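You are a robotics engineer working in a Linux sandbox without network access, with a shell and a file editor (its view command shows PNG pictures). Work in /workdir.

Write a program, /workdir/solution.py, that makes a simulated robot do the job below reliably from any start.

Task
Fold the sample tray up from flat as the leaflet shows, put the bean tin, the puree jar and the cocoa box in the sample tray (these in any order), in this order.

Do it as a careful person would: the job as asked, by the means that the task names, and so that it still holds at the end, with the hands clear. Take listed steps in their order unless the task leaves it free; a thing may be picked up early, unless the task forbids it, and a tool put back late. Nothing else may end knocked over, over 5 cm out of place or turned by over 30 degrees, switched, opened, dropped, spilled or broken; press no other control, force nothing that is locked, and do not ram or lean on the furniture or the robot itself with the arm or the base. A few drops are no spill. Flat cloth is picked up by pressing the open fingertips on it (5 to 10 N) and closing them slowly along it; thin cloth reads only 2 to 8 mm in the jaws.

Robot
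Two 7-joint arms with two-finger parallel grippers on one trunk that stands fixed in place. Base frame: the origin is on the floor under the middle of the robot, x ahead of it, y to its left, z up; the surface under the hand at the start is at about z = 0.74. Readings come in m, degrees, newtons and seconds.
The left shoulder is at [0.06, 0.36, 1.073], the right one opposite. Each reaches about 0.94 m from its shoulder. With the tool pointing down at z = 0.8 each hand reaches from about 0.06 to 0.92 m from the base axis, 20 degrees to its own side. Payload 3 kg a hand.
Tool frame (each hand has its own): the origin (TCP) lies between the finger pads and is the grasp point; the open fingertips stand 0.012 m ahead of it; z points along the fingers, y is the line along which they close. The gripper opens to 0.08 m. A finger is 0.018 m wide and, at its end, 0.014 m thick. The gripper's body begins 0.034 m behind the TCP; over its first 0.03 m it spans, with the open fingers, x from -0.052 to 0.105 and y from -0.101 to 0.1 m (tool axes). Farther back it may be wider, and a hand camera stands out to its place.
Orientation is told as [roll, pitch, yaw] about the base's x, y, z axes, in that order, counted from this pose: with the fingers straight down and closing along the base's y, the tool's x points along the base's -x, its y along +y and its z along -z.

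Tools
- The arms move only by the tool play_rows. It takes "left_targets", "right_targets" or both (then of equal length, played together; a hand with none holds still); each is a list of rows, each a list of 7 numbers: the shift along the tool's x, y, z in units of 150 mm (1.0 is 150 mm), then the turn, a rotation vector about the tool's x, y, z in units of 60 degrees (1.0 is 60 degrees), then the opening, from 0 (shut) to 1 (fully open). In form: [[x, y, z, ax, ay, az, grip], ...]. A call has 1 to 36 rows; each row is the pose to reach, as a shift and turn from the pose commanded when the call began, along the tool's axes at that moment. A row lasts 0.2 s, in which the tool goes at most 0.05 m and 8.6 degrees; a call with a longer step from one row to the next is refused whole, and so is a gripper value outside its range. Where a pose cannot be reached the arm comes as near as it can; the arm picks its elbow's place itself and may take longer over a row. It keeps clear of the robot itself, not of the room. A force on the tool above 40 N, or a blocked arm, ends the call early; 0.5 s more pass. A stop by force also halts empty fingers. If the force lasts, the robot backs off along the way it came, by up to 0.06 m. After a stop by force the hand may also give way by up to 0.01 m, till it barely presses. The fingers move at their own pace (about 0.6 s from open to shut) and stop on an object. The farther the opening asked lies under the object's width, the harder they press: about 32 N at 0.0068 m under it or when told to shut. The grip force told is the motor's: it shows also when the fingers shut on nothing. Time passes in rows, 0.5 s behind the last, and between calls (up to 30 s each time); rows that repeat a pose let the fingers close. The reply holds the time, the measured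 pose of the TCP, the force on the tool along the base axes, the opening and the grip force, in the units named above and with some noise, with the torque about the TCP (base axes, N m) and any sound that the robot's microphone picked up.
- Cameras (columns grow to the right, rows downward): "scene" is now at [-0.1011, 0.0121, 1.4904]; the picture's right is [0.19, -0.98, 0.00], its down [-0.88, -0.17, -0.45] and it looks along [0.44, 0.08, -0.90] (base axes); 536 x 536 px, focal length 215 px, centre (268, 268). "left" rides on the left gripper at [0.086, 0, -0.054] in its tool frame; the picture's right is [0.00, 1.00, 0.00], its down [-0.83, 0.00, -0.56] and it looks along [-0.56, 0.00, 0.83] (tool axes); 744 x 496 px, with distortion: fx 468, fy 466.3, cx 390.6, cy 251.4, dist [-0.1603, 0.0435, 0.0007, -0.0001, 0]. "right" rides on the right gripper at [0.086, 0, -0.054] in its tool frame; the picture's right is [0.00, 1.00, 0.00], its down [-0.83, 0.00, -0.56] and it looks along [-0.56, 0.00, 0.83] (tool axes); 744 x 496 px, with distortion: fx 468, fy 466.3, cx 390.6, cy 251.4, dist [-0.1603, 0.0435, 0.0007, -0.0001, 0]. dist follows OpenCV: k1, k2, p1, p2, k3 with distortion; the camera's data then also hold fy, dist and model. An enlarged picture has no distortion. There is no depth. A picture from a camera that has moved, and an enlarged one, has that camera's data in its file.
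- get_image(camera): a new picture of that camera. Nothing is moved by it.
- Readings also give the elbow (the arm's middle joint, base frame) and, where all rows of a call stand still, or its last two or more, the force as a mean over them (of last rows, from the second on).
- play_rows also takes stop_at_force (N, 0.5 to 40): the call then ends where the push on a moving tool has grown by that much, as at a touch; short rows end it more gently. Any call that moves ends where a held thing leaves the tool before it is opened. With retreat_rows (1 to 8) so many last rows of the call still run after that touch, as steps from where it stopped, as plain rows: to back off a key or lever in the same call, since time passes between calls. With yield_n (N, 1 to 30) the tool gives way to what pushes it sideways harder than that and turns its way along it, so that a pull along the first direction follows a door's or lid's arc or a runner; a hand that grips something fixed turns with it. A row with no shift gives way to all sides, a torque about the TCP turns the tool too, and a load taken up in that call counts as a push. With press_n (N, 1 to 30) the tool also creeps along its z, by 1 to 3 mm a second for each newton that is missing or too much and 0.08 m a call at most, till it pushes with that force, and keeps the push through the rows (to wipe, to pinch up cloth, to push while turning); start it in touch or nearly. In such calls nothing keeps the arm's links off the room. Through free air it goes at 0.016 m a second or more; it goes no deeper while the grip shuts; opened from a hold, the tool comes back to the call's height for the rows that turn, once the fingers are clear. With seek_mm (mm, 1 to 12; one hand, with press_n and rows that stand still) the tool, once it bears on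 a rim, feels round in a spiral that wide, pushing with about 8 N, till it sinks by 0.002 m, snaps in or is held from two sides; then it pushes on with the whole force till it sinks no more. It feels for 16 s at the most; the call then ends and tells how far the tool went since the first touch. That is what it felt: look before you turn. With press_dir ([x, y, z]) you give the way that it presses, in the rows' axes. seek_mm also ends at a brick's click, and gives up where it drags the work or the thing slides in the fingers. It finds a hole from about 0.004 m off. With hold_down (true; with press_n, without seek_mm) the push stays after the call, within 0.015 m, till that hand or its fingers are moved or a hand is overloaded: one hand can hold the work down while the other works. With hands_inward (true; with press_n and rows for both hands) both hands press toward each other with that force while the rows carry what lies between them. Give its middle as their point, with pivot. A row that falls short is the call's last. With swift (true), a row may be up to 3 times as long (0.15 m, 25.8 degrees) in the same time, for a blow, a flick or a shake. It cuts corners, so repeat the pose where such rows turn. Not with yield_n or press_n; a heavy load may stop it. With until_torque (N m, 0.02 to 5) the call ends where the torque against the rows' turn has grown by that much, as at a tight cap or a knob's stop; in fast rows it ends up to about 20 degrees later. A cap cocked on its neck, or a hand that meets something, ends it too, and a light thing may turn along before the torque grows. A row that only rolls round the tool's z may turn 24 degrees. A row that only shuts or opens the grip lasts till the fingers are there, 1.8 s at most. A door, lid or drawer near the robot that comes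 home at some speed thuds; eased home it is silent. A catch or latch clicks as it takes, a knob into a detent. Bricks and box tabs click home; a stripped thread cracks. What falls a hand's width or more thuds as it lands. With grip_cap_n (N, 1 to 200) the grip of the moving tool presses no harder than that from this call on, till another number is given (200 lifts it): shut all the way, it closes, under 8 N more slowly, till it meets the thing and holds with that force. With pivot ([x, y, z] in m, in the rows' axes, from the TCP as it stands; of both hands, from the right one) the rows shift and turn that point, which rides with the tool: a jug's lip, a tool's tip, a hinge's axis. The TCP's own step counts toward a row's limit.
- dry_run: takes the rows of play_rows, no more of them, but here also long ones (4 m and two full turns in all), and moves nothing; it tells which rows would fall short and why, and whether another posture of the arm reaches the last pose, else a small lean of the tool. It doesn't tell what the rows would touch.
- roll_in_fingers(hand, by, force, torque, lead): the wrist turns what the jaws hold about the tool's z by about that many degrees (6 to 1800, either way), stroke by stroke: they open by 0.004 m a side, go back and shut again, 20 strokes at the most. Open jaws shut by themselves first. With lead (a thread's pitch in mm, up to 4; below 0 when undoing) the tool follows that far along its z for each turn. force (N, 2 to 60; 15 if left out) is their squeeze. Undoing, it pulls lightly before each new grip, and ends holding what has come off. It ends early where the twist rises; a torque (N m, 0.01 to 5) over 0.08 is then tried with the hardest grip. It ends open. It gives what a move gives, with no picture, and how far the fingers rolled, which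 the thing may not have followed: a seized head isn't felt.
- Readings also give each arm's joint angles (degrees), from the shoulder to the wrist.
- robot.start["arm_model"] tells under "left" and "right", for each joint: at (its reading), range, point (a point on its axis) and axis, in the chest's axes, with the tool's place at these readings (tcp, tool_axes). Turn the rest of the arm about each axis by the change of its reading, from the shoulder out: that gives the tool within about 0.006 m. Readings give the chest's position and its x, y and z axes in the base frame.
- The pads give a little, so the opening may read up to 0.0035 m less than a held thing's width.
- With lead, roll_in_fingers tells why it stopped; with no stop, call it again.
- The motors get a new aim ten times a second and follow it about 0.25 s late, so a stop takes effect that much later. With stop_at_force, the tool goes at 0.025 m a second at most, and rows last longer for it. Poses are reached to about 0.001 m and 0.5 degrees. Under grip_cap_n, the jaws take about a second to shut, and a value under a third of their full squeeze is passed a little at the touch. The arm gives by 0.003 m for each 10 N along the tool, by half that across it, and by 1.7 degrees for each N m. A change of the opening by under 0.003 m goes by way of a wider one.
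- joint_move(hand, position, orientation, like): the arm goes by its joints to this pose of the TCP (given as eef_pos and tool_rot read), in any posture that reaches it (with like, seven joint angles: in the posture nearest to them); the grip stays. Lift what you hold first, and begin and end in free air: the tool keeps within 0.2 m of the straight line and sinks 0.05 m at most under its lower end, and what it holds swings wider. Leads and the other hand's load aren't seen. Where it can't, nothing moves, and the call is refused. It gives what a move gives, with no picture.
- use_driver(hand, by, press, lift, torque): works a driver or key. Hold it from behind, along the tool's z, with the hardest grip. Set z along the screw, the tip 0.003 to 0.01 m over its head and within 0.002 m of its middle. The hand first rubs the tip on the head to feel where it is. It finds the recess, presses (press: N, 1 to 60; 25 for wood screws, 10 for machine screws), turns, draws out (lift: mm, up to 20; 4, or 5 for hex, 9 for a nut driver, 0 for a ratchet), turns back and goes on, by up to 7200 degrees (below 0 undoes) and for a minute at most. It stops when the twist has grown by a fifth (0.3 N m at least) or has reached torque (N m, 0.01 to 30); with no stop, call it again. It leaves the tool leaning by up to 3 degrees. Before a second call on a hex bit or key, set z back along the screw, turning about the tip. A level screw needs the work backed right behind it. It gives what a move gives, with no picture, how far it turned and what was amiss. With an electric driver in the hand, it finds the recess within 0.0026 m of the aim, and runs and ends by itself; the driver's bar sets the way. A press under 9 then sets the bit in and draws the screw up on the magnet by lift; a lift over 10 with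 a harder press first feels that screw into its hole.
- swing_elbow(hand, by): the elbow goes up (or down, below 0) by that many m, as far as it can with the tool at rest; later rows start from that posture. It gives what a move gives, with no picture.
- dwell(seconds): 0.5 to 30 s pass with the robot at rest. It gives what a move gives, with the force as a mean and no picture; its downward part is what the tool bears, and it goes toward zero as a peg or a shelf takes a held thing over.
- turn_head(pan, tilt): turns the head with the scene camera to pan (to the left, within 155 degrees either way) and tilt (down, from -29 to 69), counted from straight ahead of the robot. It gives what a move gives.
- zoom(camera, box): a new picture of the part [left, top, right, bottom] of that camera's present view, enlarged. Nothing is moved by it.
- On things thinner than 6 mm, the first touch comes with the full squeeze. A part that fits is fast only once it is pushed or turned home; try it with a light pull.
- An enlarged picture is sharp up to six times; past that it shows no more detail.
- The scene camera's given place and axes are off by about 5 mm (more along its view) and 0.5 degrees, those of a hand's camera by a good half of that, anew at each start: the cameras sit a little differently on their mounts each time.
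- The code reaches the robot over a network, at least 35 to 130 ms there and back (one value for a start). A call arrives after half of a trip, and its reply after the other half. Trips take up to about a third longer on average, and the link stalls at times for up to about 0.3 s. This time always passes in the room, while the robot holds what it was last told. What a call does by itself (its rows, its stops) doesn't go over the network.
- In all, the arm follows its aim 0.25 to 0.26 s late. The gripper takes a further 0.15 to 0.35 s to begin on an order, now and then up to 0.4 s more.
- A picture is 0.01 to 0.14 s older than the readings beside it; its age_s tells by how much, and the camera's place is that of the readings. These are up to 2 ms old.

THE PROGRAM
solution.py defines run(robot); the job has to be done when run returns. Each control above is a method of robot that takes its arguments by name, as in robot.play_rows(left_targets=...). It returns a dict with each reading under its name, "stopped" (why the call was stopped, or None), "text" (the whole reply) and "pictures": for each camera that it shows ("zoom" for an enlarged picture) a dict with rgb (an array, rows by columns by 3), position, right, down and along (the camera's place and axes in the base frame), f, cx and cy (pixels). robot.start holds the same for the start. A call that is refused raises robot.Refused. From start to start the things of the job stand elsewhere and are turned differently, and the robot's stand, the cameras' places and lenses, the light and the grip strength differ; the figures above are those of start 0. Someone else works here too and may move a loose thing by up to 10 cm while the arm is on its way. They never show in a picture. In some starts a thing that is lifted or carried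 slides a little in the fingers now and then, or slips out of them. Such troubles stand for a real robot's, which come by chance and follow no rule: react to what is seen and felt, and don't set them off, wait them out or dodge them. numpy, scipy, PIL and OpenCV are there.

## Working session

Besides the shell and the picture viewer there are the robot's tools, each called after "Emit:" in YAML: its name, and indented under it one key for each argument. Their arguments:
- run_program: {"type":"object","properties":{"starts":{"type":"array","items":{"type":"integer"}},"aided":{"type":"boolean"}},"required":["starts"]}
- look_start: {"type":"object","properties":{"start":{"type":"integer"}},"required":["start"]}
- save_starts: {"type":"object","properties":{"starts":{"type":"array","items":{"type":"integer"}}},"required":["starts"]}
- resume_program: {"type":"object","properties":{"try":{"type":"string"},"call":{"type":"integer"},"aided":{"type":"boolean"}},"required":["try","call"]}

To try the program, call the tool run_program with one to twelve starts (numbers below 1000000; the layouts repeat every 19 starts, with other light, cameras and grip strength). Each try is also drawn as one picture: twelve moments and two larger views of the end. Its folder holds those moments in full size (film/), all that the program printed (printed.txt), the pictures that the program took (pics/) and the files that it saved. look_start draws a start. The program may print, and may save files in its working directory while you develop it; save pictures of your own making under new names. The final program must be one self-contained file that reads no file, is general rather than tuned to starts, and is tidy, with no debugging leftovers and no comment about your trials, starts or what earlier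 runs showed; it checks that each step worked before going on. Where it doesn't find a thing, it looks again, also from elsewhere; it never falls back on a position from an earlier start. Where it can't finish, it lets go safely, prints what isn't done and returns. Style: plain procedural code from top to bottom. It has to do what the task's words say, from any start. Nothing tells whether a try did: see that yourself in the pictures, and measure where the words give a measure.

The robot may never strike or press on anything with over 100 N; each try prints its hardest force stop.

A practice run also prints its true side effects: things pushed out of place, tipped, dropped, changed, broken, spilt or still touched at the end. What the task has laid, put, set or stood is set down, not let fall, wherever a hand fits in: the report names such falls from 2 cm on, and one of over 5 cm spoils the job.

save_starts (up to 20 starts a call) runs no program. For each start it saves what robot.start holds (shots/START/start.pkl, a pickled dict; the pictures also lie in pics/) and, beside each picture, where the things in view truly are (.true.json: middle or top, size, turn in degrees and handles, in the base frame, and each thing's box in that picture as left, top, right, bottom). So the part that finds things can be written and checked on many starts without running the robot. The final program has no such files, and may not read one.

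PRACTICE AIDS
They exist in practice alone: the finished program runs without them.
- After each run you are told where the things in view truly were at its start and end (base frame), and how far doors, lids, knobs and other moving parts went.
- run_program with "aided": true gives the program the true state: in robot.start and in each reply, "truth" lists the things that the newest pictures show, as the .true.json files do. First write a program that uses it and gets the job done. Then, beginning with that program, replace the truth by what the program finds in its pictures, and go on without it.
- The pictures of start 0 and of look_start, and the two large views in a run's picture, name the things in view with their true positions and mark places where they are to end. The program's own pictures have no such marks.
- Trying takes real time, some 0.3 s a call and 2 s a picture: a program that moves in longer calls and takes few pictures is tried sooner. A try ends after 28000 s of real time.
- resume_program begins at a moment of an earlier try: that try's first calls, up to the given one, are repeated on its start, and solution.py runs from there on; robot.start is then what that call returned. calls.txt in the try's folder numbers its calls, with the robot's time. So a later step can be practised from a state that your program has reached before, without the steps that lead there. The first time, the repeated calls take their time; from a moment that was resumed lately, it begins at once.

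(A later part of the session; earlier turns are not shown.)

```bash
cd /workdir; ls runs | tail -12; wc -l src/*.py; cat dev/b.sh; cat dev/r11.py
```

```text
079_start4003
079_start4005
079_start4008
079_start4009
080_start4002
080_start4003
080_start4005
080_start4008
080_start4009
080_start4011
080_start4012
080_start4013
  141 src/a_head.py
  337 src/b_vision.py
  186 src/c_motion.py
  765 src/d_job.py
 1429 total
#!/bin/bash
# b.sh [final | extra.py [state.pkl]]
cd /workdir; cat src/a_head.py src/b_vision.py src/c_motion.py src/d_job.py > solution.py
if [ "$1" != final ]; then cat dev/wrap.py >> solution.py
 if [ -n "$2" ]; then python3 -c "
import sys,base64,zlib;print('import base64,zlib;STATE=_pk.loads(zlib.decompress(base64.b64decode(%r)))'%base64.b64encode(zlib.compress(open(sys.argv[1],'rb').read())))" $2 >> solution.py; fi
 if [ -n "$1" ]; then cat $1 >> solution.py; fi; fi
python3 -m py_compile solution.py
_carry=carry;_DONE=set();_RNG=np.random.default_rng()
def carry(bot,name,hand,goal):
    if not in_tray(bot,np.array(goal)) or name in _DONE:return _carry(bot,name,hand,goal)
    _DONE.add(name);up=shifted(bot,hand,dz=78);over=up.copy();over[:2]=goal[:2];over[3]=goal[2]
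    way=np.linspace(up,over,300);d=distance_to_area(way,bot.tray,-68,68,-104,104);off=_RNG.uniform(-20,20)
    p=way[np.argmin(abs(d-off))];play(bot,{hand:[up,p]},20,1);_log('SAY DROP',name,off,to_frame(bot.tray,p[:3]))
    play(bot,{hand:[shifted(bot,hand,grip=0.85)]},rest=5);play(bot,{hand:[shifted(bot,hand,dz=40)]});play(bot,{hand:[shifted(bot,hand,grip=0)]},rest=4)
    raise Trouble('dropped on purpose')
_ft=find_thing
def find_thing(bot,name,views,region):
    f=_ft(bot,name,views,region)
    if name in bot.slipped:
        t=_S['T'].get(name);_log('FIND',_S['n'],len(views),_err(name,f),'up' if bot.upright[name] else 'lie','true',to_frame(bot.tray,np.array(t['centre'])*1e3-TABLE_TOP).round(),t['tilt'])
    return f
```

```bash
cd /workdir; cat src/d_job.py
```

```text
# ---------------------------------------------------------------- looking over the table

def neighbours(bot, name):
    return [frame for other, frame in {**bot.things, **bot.packed}.items() if other != name]


def find_thing(bot, name, views, region):
    """A thing's frame within a region of the table, or None. One that has slipped may lie on its side."""
    frame = best_sighting(FINDERS[name], views, region)
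    bot.upright[name] = frame is not None
    if name not in bot.slipped:
        return frame
    region = region & (to_frame(bot.table.edge, grid(PLAN_XS, PLAN_YS, 0))[..., 0] < bot.table.depth)
    for other in neighbours(bot, name):
        region = region & ~around(other, 38)
    outline, match, upright = max(((*find_outline(view, region, shape), k == 0) for view in views
                                   for k, shape in enumerate(resting_shapes(THINGS[name]))), key=lambda fit: fit[1:])
    if match < 0.68 or (upright and frame is not None):
        return frame
    bot.upright[name] = upright
    return outline


def survey(bot):
    """Find the tray, the table and the things with the head camera, from other angles if need be."""
    park(bot)
    tray, bot.things = None, {}
    missing = [name for name in THINGS if name not in bot.packed]
    for pan, tilt in ((0, 50), (15, 58), (-15, 58)):
        if (pan, tilt) != bot.head:
            note(bot, bot.robot.turn_head(pan=pan, tilt=tilt))
            bot.head = (pan, tilt)
        wide = look(bot, "scene")
        tray = find_tray(wide, bot.folds, bot.loose) if tray is None else tray
        if tray is None:
            continue
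        bot.table = bot.table or find_table(wide, tray)
        views = []
        for y in (400, 0, -400):
            middle = project(wide, to_world(bot.table.edge, (230, y, 0)))
            box = np.clip([*(middle - 85), *(middle + 85)], 0, min(wide.teal.shape) - 1).astype(int)
            views.append(look(bot, "scene", box.tolist()))
        for name in sorted(missing, key=lambda name: name in bot.slipped):
            regions = [bot.table.top]
            if name in bot.missed:
                # A place where the hand has looked for a thing in vain is the last choice.
                regions.append(bot.table.top & ~around(bot.missed[name], 80))
            for region in regions:
                frame = find_thing(bot, name, views, region)
                if frame is not None:
                    bot.things[name] = frame
        missing = [name for name in missing if name not in bot.things]
        if not missing:
            break
    if tray is None:
        raise Trouble("the tray is not found")
    # A place measured from close by is the better one for as long as the head camera agrees with it.
    if (abs(tray - bot.tray) > (12, 12, 3)).any():
        bot.tray = tray
    return tray


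def look_down(bot, hand, turn=0):
    """A picture of the tray from above, with the other hand out of the way."""
    pose = pose_in(bot.tray + (0, 0, turn), -50, 15, 310, 0, 1, tilt=25)
    pose[:3] -= orientation(pose) @ TIPS_TO_CAMERA
    travel(bot, {**PARKED, hand: pose})
    return look(bot, hand)


def calibrate(bot):
    """Find how far the hands' cameras sit off their given places. True if all views of the flat blank agree on it."""
    rows, places = [], []
    for hand, turn in product(SIDES, (-50, 0, 50)):
        places.append(seeming_place(look_down(bot, hand, turn), bot.tray))
        axes = measured(bot, hand)[1]
        rows.append(np.hstack([np.eye(3)[:, :2]] + [axes * (other == hand) for other in SIDES]))
    # The unknowns are the blank's x and y, and each camera's error along its hand's axes.
    rows, places = np.vstack(rows), np.hstack(places)
    values = np.linalg.lstsq(rows, places, rcond=None)[0]
    if abs(rows @ values - places).max() > 2.5:
        return False
    for hand, error in zip(SIDES, values[2:].reshape(2, 3)):
        bot.camera_error[hand] += error
    bot.tray = np.array([*values[:2], bot.tray[2]])
    return True


def inspect(bot):
    """Measure the tray's place and the angles of its loose creases from above, with the left hand's camera."""
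    for _ in range(3):
        view = look_down(bot, "left")
        fit = fit_tray(view, bot.tray, bot.folds, bot.loose, close=True)
        if fit is None:
            survey(bot)
            continue
        moved = np.linalg.norm(fit[0][:2] - bot.tray[:2])
        bot.tray, bot.folds = fit
        if moved < 40:
            return view
    raise Trouble("the tray is not recognised from above")


# ---------------------------------------------------------------- moving the things

GRASP_HEIGHT = 20
GRIP = 25


def hand_for(frame):
    return "left" if frame[1] > 0 else "right"


def lean_for(frame):
    """How far a hand has to lean, back or forward, to reach a place."""
    distance = np.linalg.norm(frame[:2] - SHOULDERS[hand_for(frame)])
    return 20 if distance < NEAREST else -15 if distance > FARTHEST else 0


def is_round(bot, name):
    """Whether a thing can be gripped from any side."""
    return THINGS[name].length == THINGS[name].width and (bot.upright[name] or name not in bot.slipped)


def in_tray(bot, frame):
    return bot.folds[NEAR] > 20 and distance_to_area(frame[:2], bot.tray, -60, 60, -96, 96) < 0


def opening_for(bot, name):
    """How wide the fingers open to go down round a thing: there is little room for them in the tray."""
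    return THINGS[name].length + 12 if in_tray(bot, bot.things[name]) else 80


def grasp_yaw(bot, name):
    """The hand's yaw that leaves the fingers and the palm the most room."""
    frame, spread = bot.things[name], opening_for(bot, name) / 2 + FINGER
    yaws = np.arange(-90, 91, 15) if is_round(bot, name) else wrap(frame[2] + np.array([0, 90]), 180)
    dx, dy = frame[:2] - SHOULDERS[hand_for(frame)]
    outward = np.degrees(np.arctan2(dy, dx))
    # Where the wrist would reach its stop, the hand goes round the other way.
    yaws = yaws + 180 * (outward - yaws > 105)
    if lean_for(frame):
        yaws = yaws[abs(yaws - outward) <= 45]

    def room(yaw):
        hand = (frame[0], frame[1], yaw)
        body = to_world(hand, [(24, 100), (24, -100), (-24, 100), (-24, -100), (65, 0), (-105, 30), (-105, -30)])
        gaps = [35, distance_to_area(body, bot.table.edge, bot.table.depth + 15, 2000, *bot.table.leaflet).min()]
        gaps += [distance_to_area(other[:2], hand, -9, 9, -spread, spread) - 30 for other in neighbours(bot, name)]
        if bot.folds[NEAR] > 20:
            # The fingers are thicker at the height of the walls' tops.
            fingers = to_world(hand, list(product((-9, 9), (-spread - 8, spread + 8))))
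            outside = distance_to_area(fingers, bot.tray, -WALL_CREASE, WALL_CREASE, -END_WALL, END_WALL)
            gaps.append((-outside if in_tray(bot, frame) else outside).min() - 2)
        return min(gaps) - 0.02 * abs(yaw)

    return max(yaws, key=room)


def grasp(bot, name, hand):
    """Close a hand on a thing, after a last look at it from just above."""
    bot.missed[name] = bot.things[name]
    # Glare may hide a thing from one viewpoint.
    for dx, dy, height in ((0, 0, 160), (40, 0, 200), (0, -70 * SIDES[hand], 180), (0, 0, 140), (40, 0, 200)):
        frame, yaw = bot.things[name], grasp_yaw(bot, name)
        above = to_world((frame[0], frame[1], yaw), (dx, 0, height)) + (0, dy, 0)
        travel(bot, {hand: np.array([*above, yaw, lean_for(frame), 0, 1])})
        seen = find_thing(bot, name, [look(bot, hand)], bot.table.top & around(frame, 160))
        if seen is not None:
            bot.things[name] = seen
            if np.linalg.norm(seen[:2] - frame[:2]) < 25:
                break
    else:
        raise Trouble(f"the {name} is not below the hand")
    del bot.missed[name]
    if not is_round(bot, name):
        yaw += wrap(seen[2] - yaw, 90)
    lean, opening = bot.aim[hand][4], opening_for(bot, name) / 80
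    over = pose_in((seen[0], seen[1], yaw), -12 * sin(lean), 0, 75, 0, opening, lean)
    play(bot, {hand: [over]}, rest=3)
    touched = play(bot, {hand: [shifted(bot, hand, dz=GRASP_HEIGHT - 75)]}, 5, stop_at_force=6)
    if not touched:
        play(bot, {hand: [shifted(bot, hand, grip=0)]}, rest=7, grip_cap_n=GRIP)
        if THINGS[name].width - 8 < finger_gap(bot, hand) < THINGS[name].length + 5:
            return
        play(bot, {hand: [shifted(bot, hand, grip=opening)]}, rest=4)
    play(bot, {hand: [over]}, 15, 0)
    raise Trouble(f"the fingers met something beside the {name}" if touched else f"the {name} is not in the fingers")


def lower(bot, hand):
    """Lower what a hand holds until it stands. True if that is at about the height of the table."""
    fast = GRASP_HEIGHT + 12 - bot.aim[hand][2]
    if fast > -1 or not play(bot, {hand: [shifted(bot, hand, dz=fast)]}, 4, 0, stop_at_force=5):
        play(bot, {hand: [shifted(bot, hand, dz=GRASP_HEIGHT - 4 - bot.aim[hand][2])]}, 1.2, stop_at_force=3.5)
    return bot.aim[hand][2] < GRASP_HEIGHT + 28


def carry(bot, name, hand, goal):
    """Take a held thing to a frame, just above the table while the way is clear, and lower it there."""
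    width = finger_gap(bot, hand)
    low = shifted(bot, hand, dz=max(GRASP_HEIGHT + 10 - bot.aim[hand][2], 0))
    way = np.linspace(low, [goal[0], goal[1], low[2], goal[2], low[4], 0, 0], 40)
    clear = np.linalg.norm(way[:, :2] - SHOULDERS[hand], axis=1) > NEAREST - 3 * abs(low[4])
    for other in neighbours(bot, name):
        clear &= np.linalg.norm(way[:, :2] - other[:2], axis=1) > 82
    if bot.folds[NEAR] > 20:
        length = END_CREASE if all(bot.folds["outer", end] == 90 for end in ENDS) else KNEE
        clear &= distance_to_area(way, bot.tray, -85, 85, -length, length) > 60
    path = [low, way[-1]]
    if not clear.all():
        foot = way[max(clear.argmin() - 1, 0)]
        up, over = foot.copy(), way[-1].copy()
        up[2] = over[2] = GRASP_HEIGHT + 78
        path = [low, foot, up, detour(hand, up, over), over]
    for part in (path[:2], path[2:]):
        if part:
            play(bot, {hand: part}, 20, 1)
        if finger_gap(bot, hand) < width - 12:
            raise Trouble(f"the {name} has slipped from the fingers")
    if not lower(bot, hand):
        raise Trouble(f"something is in the way under the {name}")


def move_thing(bot, name, hand, goal):
    """Set a held thing down at a frame; if that fails, set it down where it came from."""
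    start = bot.aim[hand][[0, 1, 3]]
    try:
        carry(bot, name, hand, goal)
        bot.dropped.discard(name)
    except Trouble:
        if finger_gap(bot, hand) > 20:
            carry(bot, name, hand, start)
        else:
            bot.slipped.add(name)
            bot.dropped.add(name)
        raise
    finally:
        let_go(bot)


def let_go(bot):
    """Open the hands and draw them up from what they hold: card, or a thing, which is lowered first."""
    # The hand that holds the tray down is the last to leave it.
    for hand in sorted(SIDES, key=lambda hand: force(bot, hand)[2]):
        gap, height, grip = finger_gap(bot, hand), bot.aim[hand][2], bot.aim[hand][6]
        if grip == 0 and gap > 20:
            if height > GRASP_HEIGHT + 28:
                lower(bot, hand)
            opening = min((gap + 18) / 80, 1)
        elif grip < 1 and 8 < height < 65:
            # Off the table, card may be caught between fingers that read as shut.
            opening = 1 if gap > 0.7 else 0.15
        else:
            continue
        play(bot, {hand: [shifted(bot, hand, grip=opening)]}, rest=5, grip_cap_n=GRIP)
        play(bot, {hand: [shifted(bot, hand, dz=65)]}, 15, 0)


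def work_room(points, frames):
    """How far points are from where the blank and the hands will be, as the blank passes through frames."""
    gaps = []
    for a, b in zip(frames, frames[1:]):
        gaps += [distance_to_area(points, a + (b - a) * t, -123, 123, -225, 225) for t in np.linspace(0, 1, 9)]
        gaps.append(distance_to_area(points, b, -250, 250, -89, -41))
    gaps.append(distance_to_area(points, frames[-1], -24, 24, -350, 350))
    return np.min(gaps, axis=0)


def put_aside(bot, name, frames):
    """Stand a thing on the nearest bare spot that the folding leaves alone."""
    hand = hand_for(bot.things[name])
    spots = grid(PLAN_XS, PLAN_YS, 0)[::5, ::5, :2]
    free = cv2.distanceTransform(bot.table.bare.astype(np.uint8), cv2.DIST_L2, 3)[::5, ::5] * PLAN_STEP > 40
    free &= (work_room(spots, frames) > 68) & (to_frame(bot.table.edge, spots)[..., 0] < bot.table.depth - 70)
    free &= (to_frame(bot.table.edge, spots)[..., 0] > 60) & (spots[..., 1] * SIDES[hand] > 100)
    reach = np.linalg.norm(spots - SHOULDERS[hand], axis=2)
    free &= (reach > NEAREST + 35) & (reach < FARTHEST - 50)
    for other in neighbours(bot, name):
        free &= np.linalg.norm(spots - other[:2], axis=2) > 100
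    if not free.any():
        raise Trouble(f"there is no room to stand the {name} aside")
    spot = min(spots[free], key=lambda point: np.linalg.norm(point - bot.things[name][:2]))
    grasp(bot, name, hand)
    move_thing(bot, name, hand, (*spot, bot.aim[hand][3]))


def make_room(bot, spots=()):
    """Look over the table and stand aside whatever the blank or the hands would run into."""
    for _ in range(8):
        survey(bot)
        frames = [bot.tray, *(spots or [bot.tray])]
        room = {name: work_room(frame[:2], frames) for name, frame in bot.things.items()}
        name = min(room, key=room.get, default=None)
        if name is None or room[name] > 45:
            return
        try:
            put_aside(bot, name, frames)
        except Trouble as trouble:
            print(f"Standing the {name} aside: {trouble}.")
            let_go(bot)
    raise Trouble("the things could not be cleared from the work area")


# ---------------------------------------------------------------- folding

def folding_spots(table):
    """Where the blank should lie for the near wall, for the far wall, and for the ears and ends.

    The finger needs table under it at the near wall, and the palm room before the leaflet at the
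    far one; at the ends the hands must not come too close to their shoulders.
    """
    near = np.clip(table.depth - 290, 165, 200)
    far = np.clip(table.depth - 265, 95, near)
    ends = max(far, min(table.depth - 215, 440 - table.edge[0]))
    return [np.array([*to_world(table.edge, (depth, 0)), table.edge[2]]) for depth in (near, far, ends)]


def slide(bot, goal):
    """Slide the flat blank over the table under the fingertips of both hands."""
    start = bot.tray
    travel(bot, {hand: pose_in(start, 0, side * 112, 7, 0, 1) for hand, side in SIDES.items()})
    for hand in SIDES:
        touch_down(bot, hand, 1.0)
    places = {hand: to_frame(start, bot.aim[hand][:3])[:2] for hand in SIDES}
    length = np.linalg.norm(goal[:2] - start[:2]) + 2 * abs(goal[2] - start[2])
    for share in [0, 0, *np.linspace(0, 1.03, int(length / 15) + 2)]:
        heights = {hand: bot.aim[hand][2] - np.clip((9 - force(bot, hand)[2]) / 5, -1.5, 1.5) for hand in SIDES}
< truncated lines 329-437 >
...in np.linspace(start, stop, 12)]

    edge, flat = WALL_CREASE + WALL_HEIGHT, bot.folds[side] < 25
    travel(bot, {"left": end_pose(bot, "left", 108, 7, 1), "right": finger(edge + 11, 6 if flat else 12)})
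    if side not in bot.loose:
        bot.loose.append(side)
    if flat:
        lift_panel(bot, "right", "left", np.array([-side, 0, 0]), edge)
    else:
        hold_tray(bot, "left")
        play(bot, {"right": arc(20, 85)}, 6, 0)
    play(bot, {"right": arc(90, peak)}, rest=0)
    note(bot, bot.robot.dwell(seconds=12))
    bot.peaks[side] = peak
    play(bot, {"right": arc(peak, 65)}, rest=0)


def next_peak(bot, crease):
    """How far to bend a crease: farther than last time if that bend was finished and has sprung back too far."""
    last = bot.peaks.pop(crease, None)
    if last is None or bot.folds[crease] <= 55:
        return 151 if crease in (NEAR, FAR) else 149
    return min(last + 88 - bot.folds[crease], 163)


def raise_long_wall(bot, side):
    """One go at a long wall. True if it then stands."""
    bring_blank(bot, folding_spots(bot.table)[side == FAR:])
    inspect(bot)
    if bot.folds[side] < 80:
        crease_long_wall(bot, side, next_peak(bot, side))
        inspect(bot)
    return bot.folds[side] >= 80


def crease_ear(bot, hand, side, peak):
    """Push an ear round its crease with the shut fingers, well past square."""
    end = SIDES[hand]

    def finger(angle, z=36):
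        radius = np.interp(angle, [-65, -26, 40, 85], [24, 48, 48, 40])
        x = WALL_CREASE + 0.5 - radius * sin(angle) + cos(angle) + FINGER * np.clip(5 * cos(angle), -1, 1)
        y = EAR_CREASE + radius * cos(angle) + sin(angle) + 9 * np.clip(5 * sin(angle), -1, 1)
        return pose_in(bot.tray, side * x, end * y, z, -90 * end, 0)

    # Bending a long wall splays its ears outward, so the fingers come down beside the wall's end.
    travel(bot, {hand: finger(-65, 68)})
    if play(bot, {hand: [finger(-65)]}, 4, 0, stop_at_force=5):
        raise Trouble("the fingers came down on an ear")
    if (side, end) not in bot.loose:
        bot.loose.append((side, end))
    play(bot, {hand: [finger(angle) for angle in np.linspace(-65, peak, 43)]}, 8, 0)
    note(bot, bot.robot.dwell(seconds=12))
    bot.peaks[side, end] = peak
    play(bot, {hand: [finger(angle) for angle in np.linspace(peak, 70, 10)] + [finger(70, 85)]}, 25, 0)


def fold_ears(bot, hand, holder):
    """One go at the two ears at a hand's end. True if both then stay square."""
    end = SIDES[hand]
    ears = [(FAR, end), (NEAR, end)]
    make_room(bot)
    inspect(bot)
    if any(bot.folds[ear] < 81 for ear in ears):
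        waiting = pose_in(bot.tray, 0, end * 170, TRAVEL_HEIGHT, -90 * end, 0)
        travel(bot, {holder: over_walls(bot, holder), hand: waiting})
        hold_tray(bot, holder)
        for ear in ears:
            if bot.folds[ear] < 81:
                crease_ear(bot, hand, ear[0], next_peak(bot, ear))
        inspect(bot)
    return all(bot.folds[ear] >= 81 for ear in ears)


def back_at(bot, hand, y, z, grip=0.0, roll=0.0):
    """A pose at a hand's own end, leaning outward by `roll`, with the tip of the inner finger's back at y, z."""
    end, offset = SIDES[hand], FINGER + 40 * grip
    return pose_in(bot.tray, 0, end * (y + offset * cos(roll)), z - offset * sin(roll), 0, grip, roll=-end * roll)


def pad_at(bot, hand, y, z, grip, roll):
    """The same, with the tip of the outer finger's pad at y, z."""
    offset = FINGER + 80 * grip
    return back_at(bot, hand, y - offset * cos(roll), z + offset * sin(roll), grip, roll)


def raise_fresh_end(bot, hand, holder, slope):
    """Lift an end's inner wall and push on it until the outer wall has risen enough for a finger to get under it."""
    first = back_at(bot, hand, FLAP_EDGE + 11, 6 if slope < 25 else 12)
    travel(bot, {holder: over_walls(bot, holder), hand: first})
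    if slope < 25:
        lift_panel(bot, hand, holder, np.array([0, -SIDES[hand], 0]), FLAP_EDGE)
    else:
        hold_tray(bot, holder)
        play(bot, {hand: [back_at(bot, hand, 166 + 45 * cos(a), 45 * sin(a)) for a in range(20, 81, 5)]}, 5, 0)
    # The finger leans away before it slides down, or its back would wedge on the wall's edge.
    path = [back_at(bot, hand, 176, 47, 0, 22), back_at(bot, hand, 174, 32, 0, 22)]
    for angle in range(25, 101, 3):
        radius, roll = np.interp(angle, [75, 100], [71, 75]), np.interp(angle, [25, 90], [22, 40])
        grip = np.interp(angle, [25, 70], [0, 0.9])
        path.append(back_at(bot, hand, END_CREASE + radius * cos(angle), 1.5 + radius * sin(angle), grip, roll))
    play(bot, {hand: path}, 4, 0)
    scoop = np.linspace((160, 20, 0.9), (120, 38, 0.5), 12)
    play(bot, {hand: [pad_at(bot, hand, y, z, grip, 40) for y, z, grip in scoop]}, rest=0)


def raise_bent_end(bot, hand, holder):
    """An inner wall that has been bent before is too limp to pull the outer one up; the outer finger does that."""
    travel(bot, {holder: over_walls(bot, holder), hand: pad_at(bot, hand, 215, 62, 1, 40)})
    hold_tray(bot, holder)
    if bot.folds["outer", SIDES[hand]] < 70:
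        way = [(174, 13), (160, 13), (145, 24), (128, 37), (107, 42)]
        play(bot, {hand: [pad_at(bot, hand, y, z, 1, 40) for y, z in way]}, 4, 10)
        play(bot, {hand: [pad_at(bot, hand, y, z, 1, 40) for y, z in ((150, 50), (215, 90))]}, 8, 0)
    play(bot, {hand: [pad_at(bot, hand, 235, 36, 0.5, 40)]}, 10, 3)
    play(bot, {hand: [pad_at(bot, hand, 120, 38, 0.5, 40)]}, 3, 0)


def roll_end(bot, hand, holder):
    """Stand an end's outer wall against the ears and roll the inner wall over them, between the fingers."""
    slope = bot.folds["outer", SIDES[hand]] + bot.folds["inner", SIDES[hand]]
    if slope < 85:
        raise_fresh_end(bot, hand, holder, slope)
    else:
        raise_bent_end(bot, hand, holder)
    play(bot, {hand: [pad_at(bot, hand, 108, 38, 0.5, 35), pad_at(bot, hand, 108, 22, 0.5, 20)]}, 3, 0)
    closing = zip((109, 110, 111, 112), (0.45, 0.39, 0.31, 0.22), (15, 10, 5, 0))
    play(bot, {hand: [pad_at(bot, hand, y, 22, grip, roll) for y, grip, roll in closing]}, rest=0)


def pinch_end(bot, hand):
    """Squeeze the end wall's leaves together, and correct the tray's place by where they are felt."""
    insist(bot, {hand: [end_pose(bot, hand, END_WALL, 22, 0.2)]}, 4, 3)
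    for newtons in (10, 20, 35):
        insist(bot, {hand: [end_pose(bot, hand, END_WALL, 22, 0)]}, rest=8, grip_cap_n=newtons)
        if finger_gap(bot, hand) < 6.8:
            break
    if not 4 < finger_gap(bot, hand) < 16:
        raise Trouble("the end wall is not folded between the fingers")
    for _ in range(4):
        push = force(bot, hand)[1] - SIDES[hand] * 1.0
        if abs(push) < 1.5:
            return
        bot.tray = np.array([*to_world(bot.tray, (0, np.clip(push / 2.5, -3, 3))), bot.tray[2]])
        insist(bot, {hand: [end_pose(bot, hand, END_WALL, 22, 0)]}, 1, 4)


def press_tabs(bot, hand):
    """Hold the end wall's leaves so that the tabs stand over the slots, and press its top down with the palm."""
    for gap, lean in ((4.2, 2), (5, 2), (3.5, 1), (5.6, 3), (4.2, 4), (6.2, 2)):
        pinch_end(bot, hand)
        # The fingers just lay the inner wall against the ears: a hard grip or lean would take up the palm's push.
        y, z, grip = END_WALL, 14.5, gap / 80
        insist(bot, {hand: [end_pose(bot, hand, y - 1, 22, 0.13), end_pose(bot, hand, y - 1, 16.5, 0.13)]}, 2, 3)
        insist(bot, {hand: [end_pose(bot, hand, y, 16.5, grip)]}, rest=8, grip_cap_n=12)
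        for _ in range(12):
            if bot.clicks >= 2:
                break
            insist(bot, {hand: [end_pose(bot, hand, y, z, grip)]}, 0.5, 2)
            _, outward, upward = force(bot, hand) * (1, SIDES[hand], 1)
            y += np.clip((outward - lean) / 8, -0.4, 0.8)
            z -= np.clip((31 - upward) / 7, -1, 1.8)
        insist(bot, {hand: [end_pose(bot, hand, y, measured(bot, hand)[0][2] + 0.5, grip)]}, 2, 2)
        if bot.clicks >= 2:
            return


def close_end(bot, hand, holder):
    """One go at the double wall at a hand's end. True if it then stands by itself, locked by its tabs."""
    end = SIDES[hand]
    outer, inner = ("outer", end), ("inner", end)
    if outer in bot.loose:
        make_room(bot)
        inspect(bot)
    elif fold_ears(bot, hand, holder):
        bot.loose = [crease for crease in bot.loose if crease not in ((NEAR, end), (FAR, end))] + [outer, inner]
    else:
        return False
    if bot.folds[outer] < 78:
        bot.clicks = 0
    if bot.clicks < 2:
        roll_end(bot, hand, holder)
        press_tabs(bot, hand)
        let_go(bot)
        inspect(bot)
    if bot.folds[outer] < 78:
        return False
    bot.loose = bot.loose[:-2]
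    bot.folds.update({outer: 90, inner: 180, (NEAR, end): 90, (FAR, end): 90})
    return True


# ---------------------------------------------------------------- packing

def take_stock(bot, wanted):
    """Note where things stand in the tray. If one that belongs there is not seen, look over the whole table."""
    view = inspect(bot)
    inside = distance_to_area(grid(PLAN_XS, PLAN_YS, 0), bot.tray, -60, 60, -96, 96) < 0
    expected, bot.packed = {wanted, *bot.packed}, {}
    for name in sorted(THINGS, key=lambda name: name in bot.slipped):
        frame = find_thing(bot, name, [view], inside)
        if frame is not None:
            bot.packed[name] = frame
    if expected - set(bot.packed):
        survey(bot)
        # Glare may hide a thing from above that the head camera sees in the tray.
        for name in [name for name, frame in bot.things.items() if in_tray(bot, frame)]:
            bot.packed[name] = bot.things.pop(name)


def footprint(name, frame):
    """Points at the middle and round the rim of a thing."""
    thing, angles = THINGS[name], np.arange(0, 360, 22.5)
    rim = np.stack([cos(angles), sin(angles)], -1)
    if thing.length != thing.width:
        rim /= abs(rim).max(axis=1, keepdims=True)
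    return to_world(frame, np.vstack([rim, [0, 0]]) * (thing.width / 2, thing.length / 2))


def free_place(bot, name, hand):
    """A frame in the tray for a held thing: near its usual place, with room for it and for the fingers."""
    thing = THINGS[name]
    gripped = finger_gap(bot, hand) / 2
    across, fingers = (thing.length + thing.width) / 2 - gripped, gripped + 9 + FINGER
    taken = [to_frame(bot.tray, footprint(other, frame)) for other, frame in bot.packed.items()]
    usual_turn = 0 if across > gripped + 8 else -90 * SIDES[hand]

    def score(place):
        corners = to_world(place, [(across, gripped), (-across, gripped), (9, fingers), (-9, fingers),
                                   (across, -gripped), (-across, -gripped), (9, -fingers), (-9, -fingers)])
        gaps = [7, ((63, 98) - abs(corners)).min()]
        for points in taken:
            gaps.append(distance_to_area(points, place, -across, across, -gripped, gripped).min())
            gaps.append(distance_to_area(points, place, -9, 9, -fingers, fingers).min())
        return min(gaps) - 0.03 * np.hypot(place[0], place[1] - thing.place) - (place[2] != usual_turn)

    x, y, turn = max(((x, y, turn) for x in range(-36, 37, 6) for y in range(-72, 73, 3)
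                      for turn in (0, -90 * SIDES[hand])), key=score)
    return (*to_world(bot.tray, (x, y)), bot.tray[2] + turn)


def pack(bot, name):
    """One go at standing a thing in the tray. True if it is then seen there."""
    take_stock(bot, name)
    if name in bot.packed:
        if name not in bot.dropped:
            return True
        # It has only fallen in, so it is taken up again and set down properly.
        bot.things[name] = bot.packed.pop(name)
        park(bot)
    if name not in bot.things:
        raise Trouble(f"the {name} is not found")
    hand = hand_for(bot.things[name])
    if lean_for(bot.things[name]):
        put_aside(bot, name, [bot.tray, bot.tray])
        return False
    grasp(bot, name, hand)
    move_thing(bot, name, hand, free_place(bot, name, hand))
    take_stock(bot, name)
    return name in bot.packed


# ---------------------------------------------------------------- the job

def keep_trying(bot, words, step, *arguments):
    """Repeat a step until it has worked, letting go after each mishap. False if it never does."""
    for _ in range(9):
        try:
            let_go(bot)
            if step(bot, *arguments):
                return True
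        except (Trouble, bot.robot.Refused) as trouble:
            print(f"Trying to {words}: {trouble}.")
    print(f"Could not {words}.")
    return False


def get_bearings(bot):
    """Bring the blank in front of the robot, and correct all three cameras by it."""
    survey(bot)
    for _ in range(3):
        bring_blank(bot, folding_spots(bot.table))
        afar = survey(bot)
        inspect(bot)
        if calibrate(bot):
            break
    error = afar[:2] - bot.tray[:2]
    if 4 < np.linalg.norm(error) < 30:
        bot.head_error, bot.table = bot.head_error + error, None
        survey(bot)
    return True


def centre_blank(bot):
    bring_blank(bot, folding_spots(bot.table)[2:])
    return True


def clear_hands(bot):
    park(bot)
    return True


def fold_tray(bot):
    return (keep_trying(bot, "bring the blank to a free spot", get_bearings)
            and keep_trying(bot, "raise the near long wall", raise_long_wall, NEAR)
            and keep_trying(bot, "raise the far long wall", raise_long_wall, FAR)
            and keep_trying(bot, "bring the blank within reach of both hands", centre_blank)
            and keep_trying(bot, "fold the right ears", fold_ears, "right", "left")
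            and keep_trying(bot, "fold the left ears", fold_ears, "left", "right")
            and keep_trying(bot, "lock the right end wall", close_end, "right", "left")
            and keep_trying(bot, "lock the left end wall", close_end, "left", "right"))


def run(robot):
    bot = SimpleNamespace(robot=robot, reading=robot.start, aim={}, origin={}, clicks=0, head=None, table=None,
                          tray=np.zeros(3), folds=dict(FLAT), loose=[], peaks={},
                          head_error=np.zeros(2), camera_error={hand: np.zeros(3) for hand in SIDES},
                          things={}, missed={}, packed={}, upright={}, slipped=set(), dropped=set())
    for hand in SIDES:
        bot.aim[hand] = np.array([0, 0, 0, 0, 0, 0, 1.0])
        take_measured_pose(bot, hand)
    folded = fold_tray(bot)
    if folded:
        for name in THINGS:
            keep_trying(bot, f"put the {name} in the tray", pack, name)
    keep_trying(bot, "clear the hands", clear_hands)
    undone = ["folding the tray"] * (not folded) + [f"packing the {name}" for name in THINGS if name not in bot.packed]
    print(f"Not done: {', '.join(undone)}." if undone else "The tray is folded, and all three things stand in it.")
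```

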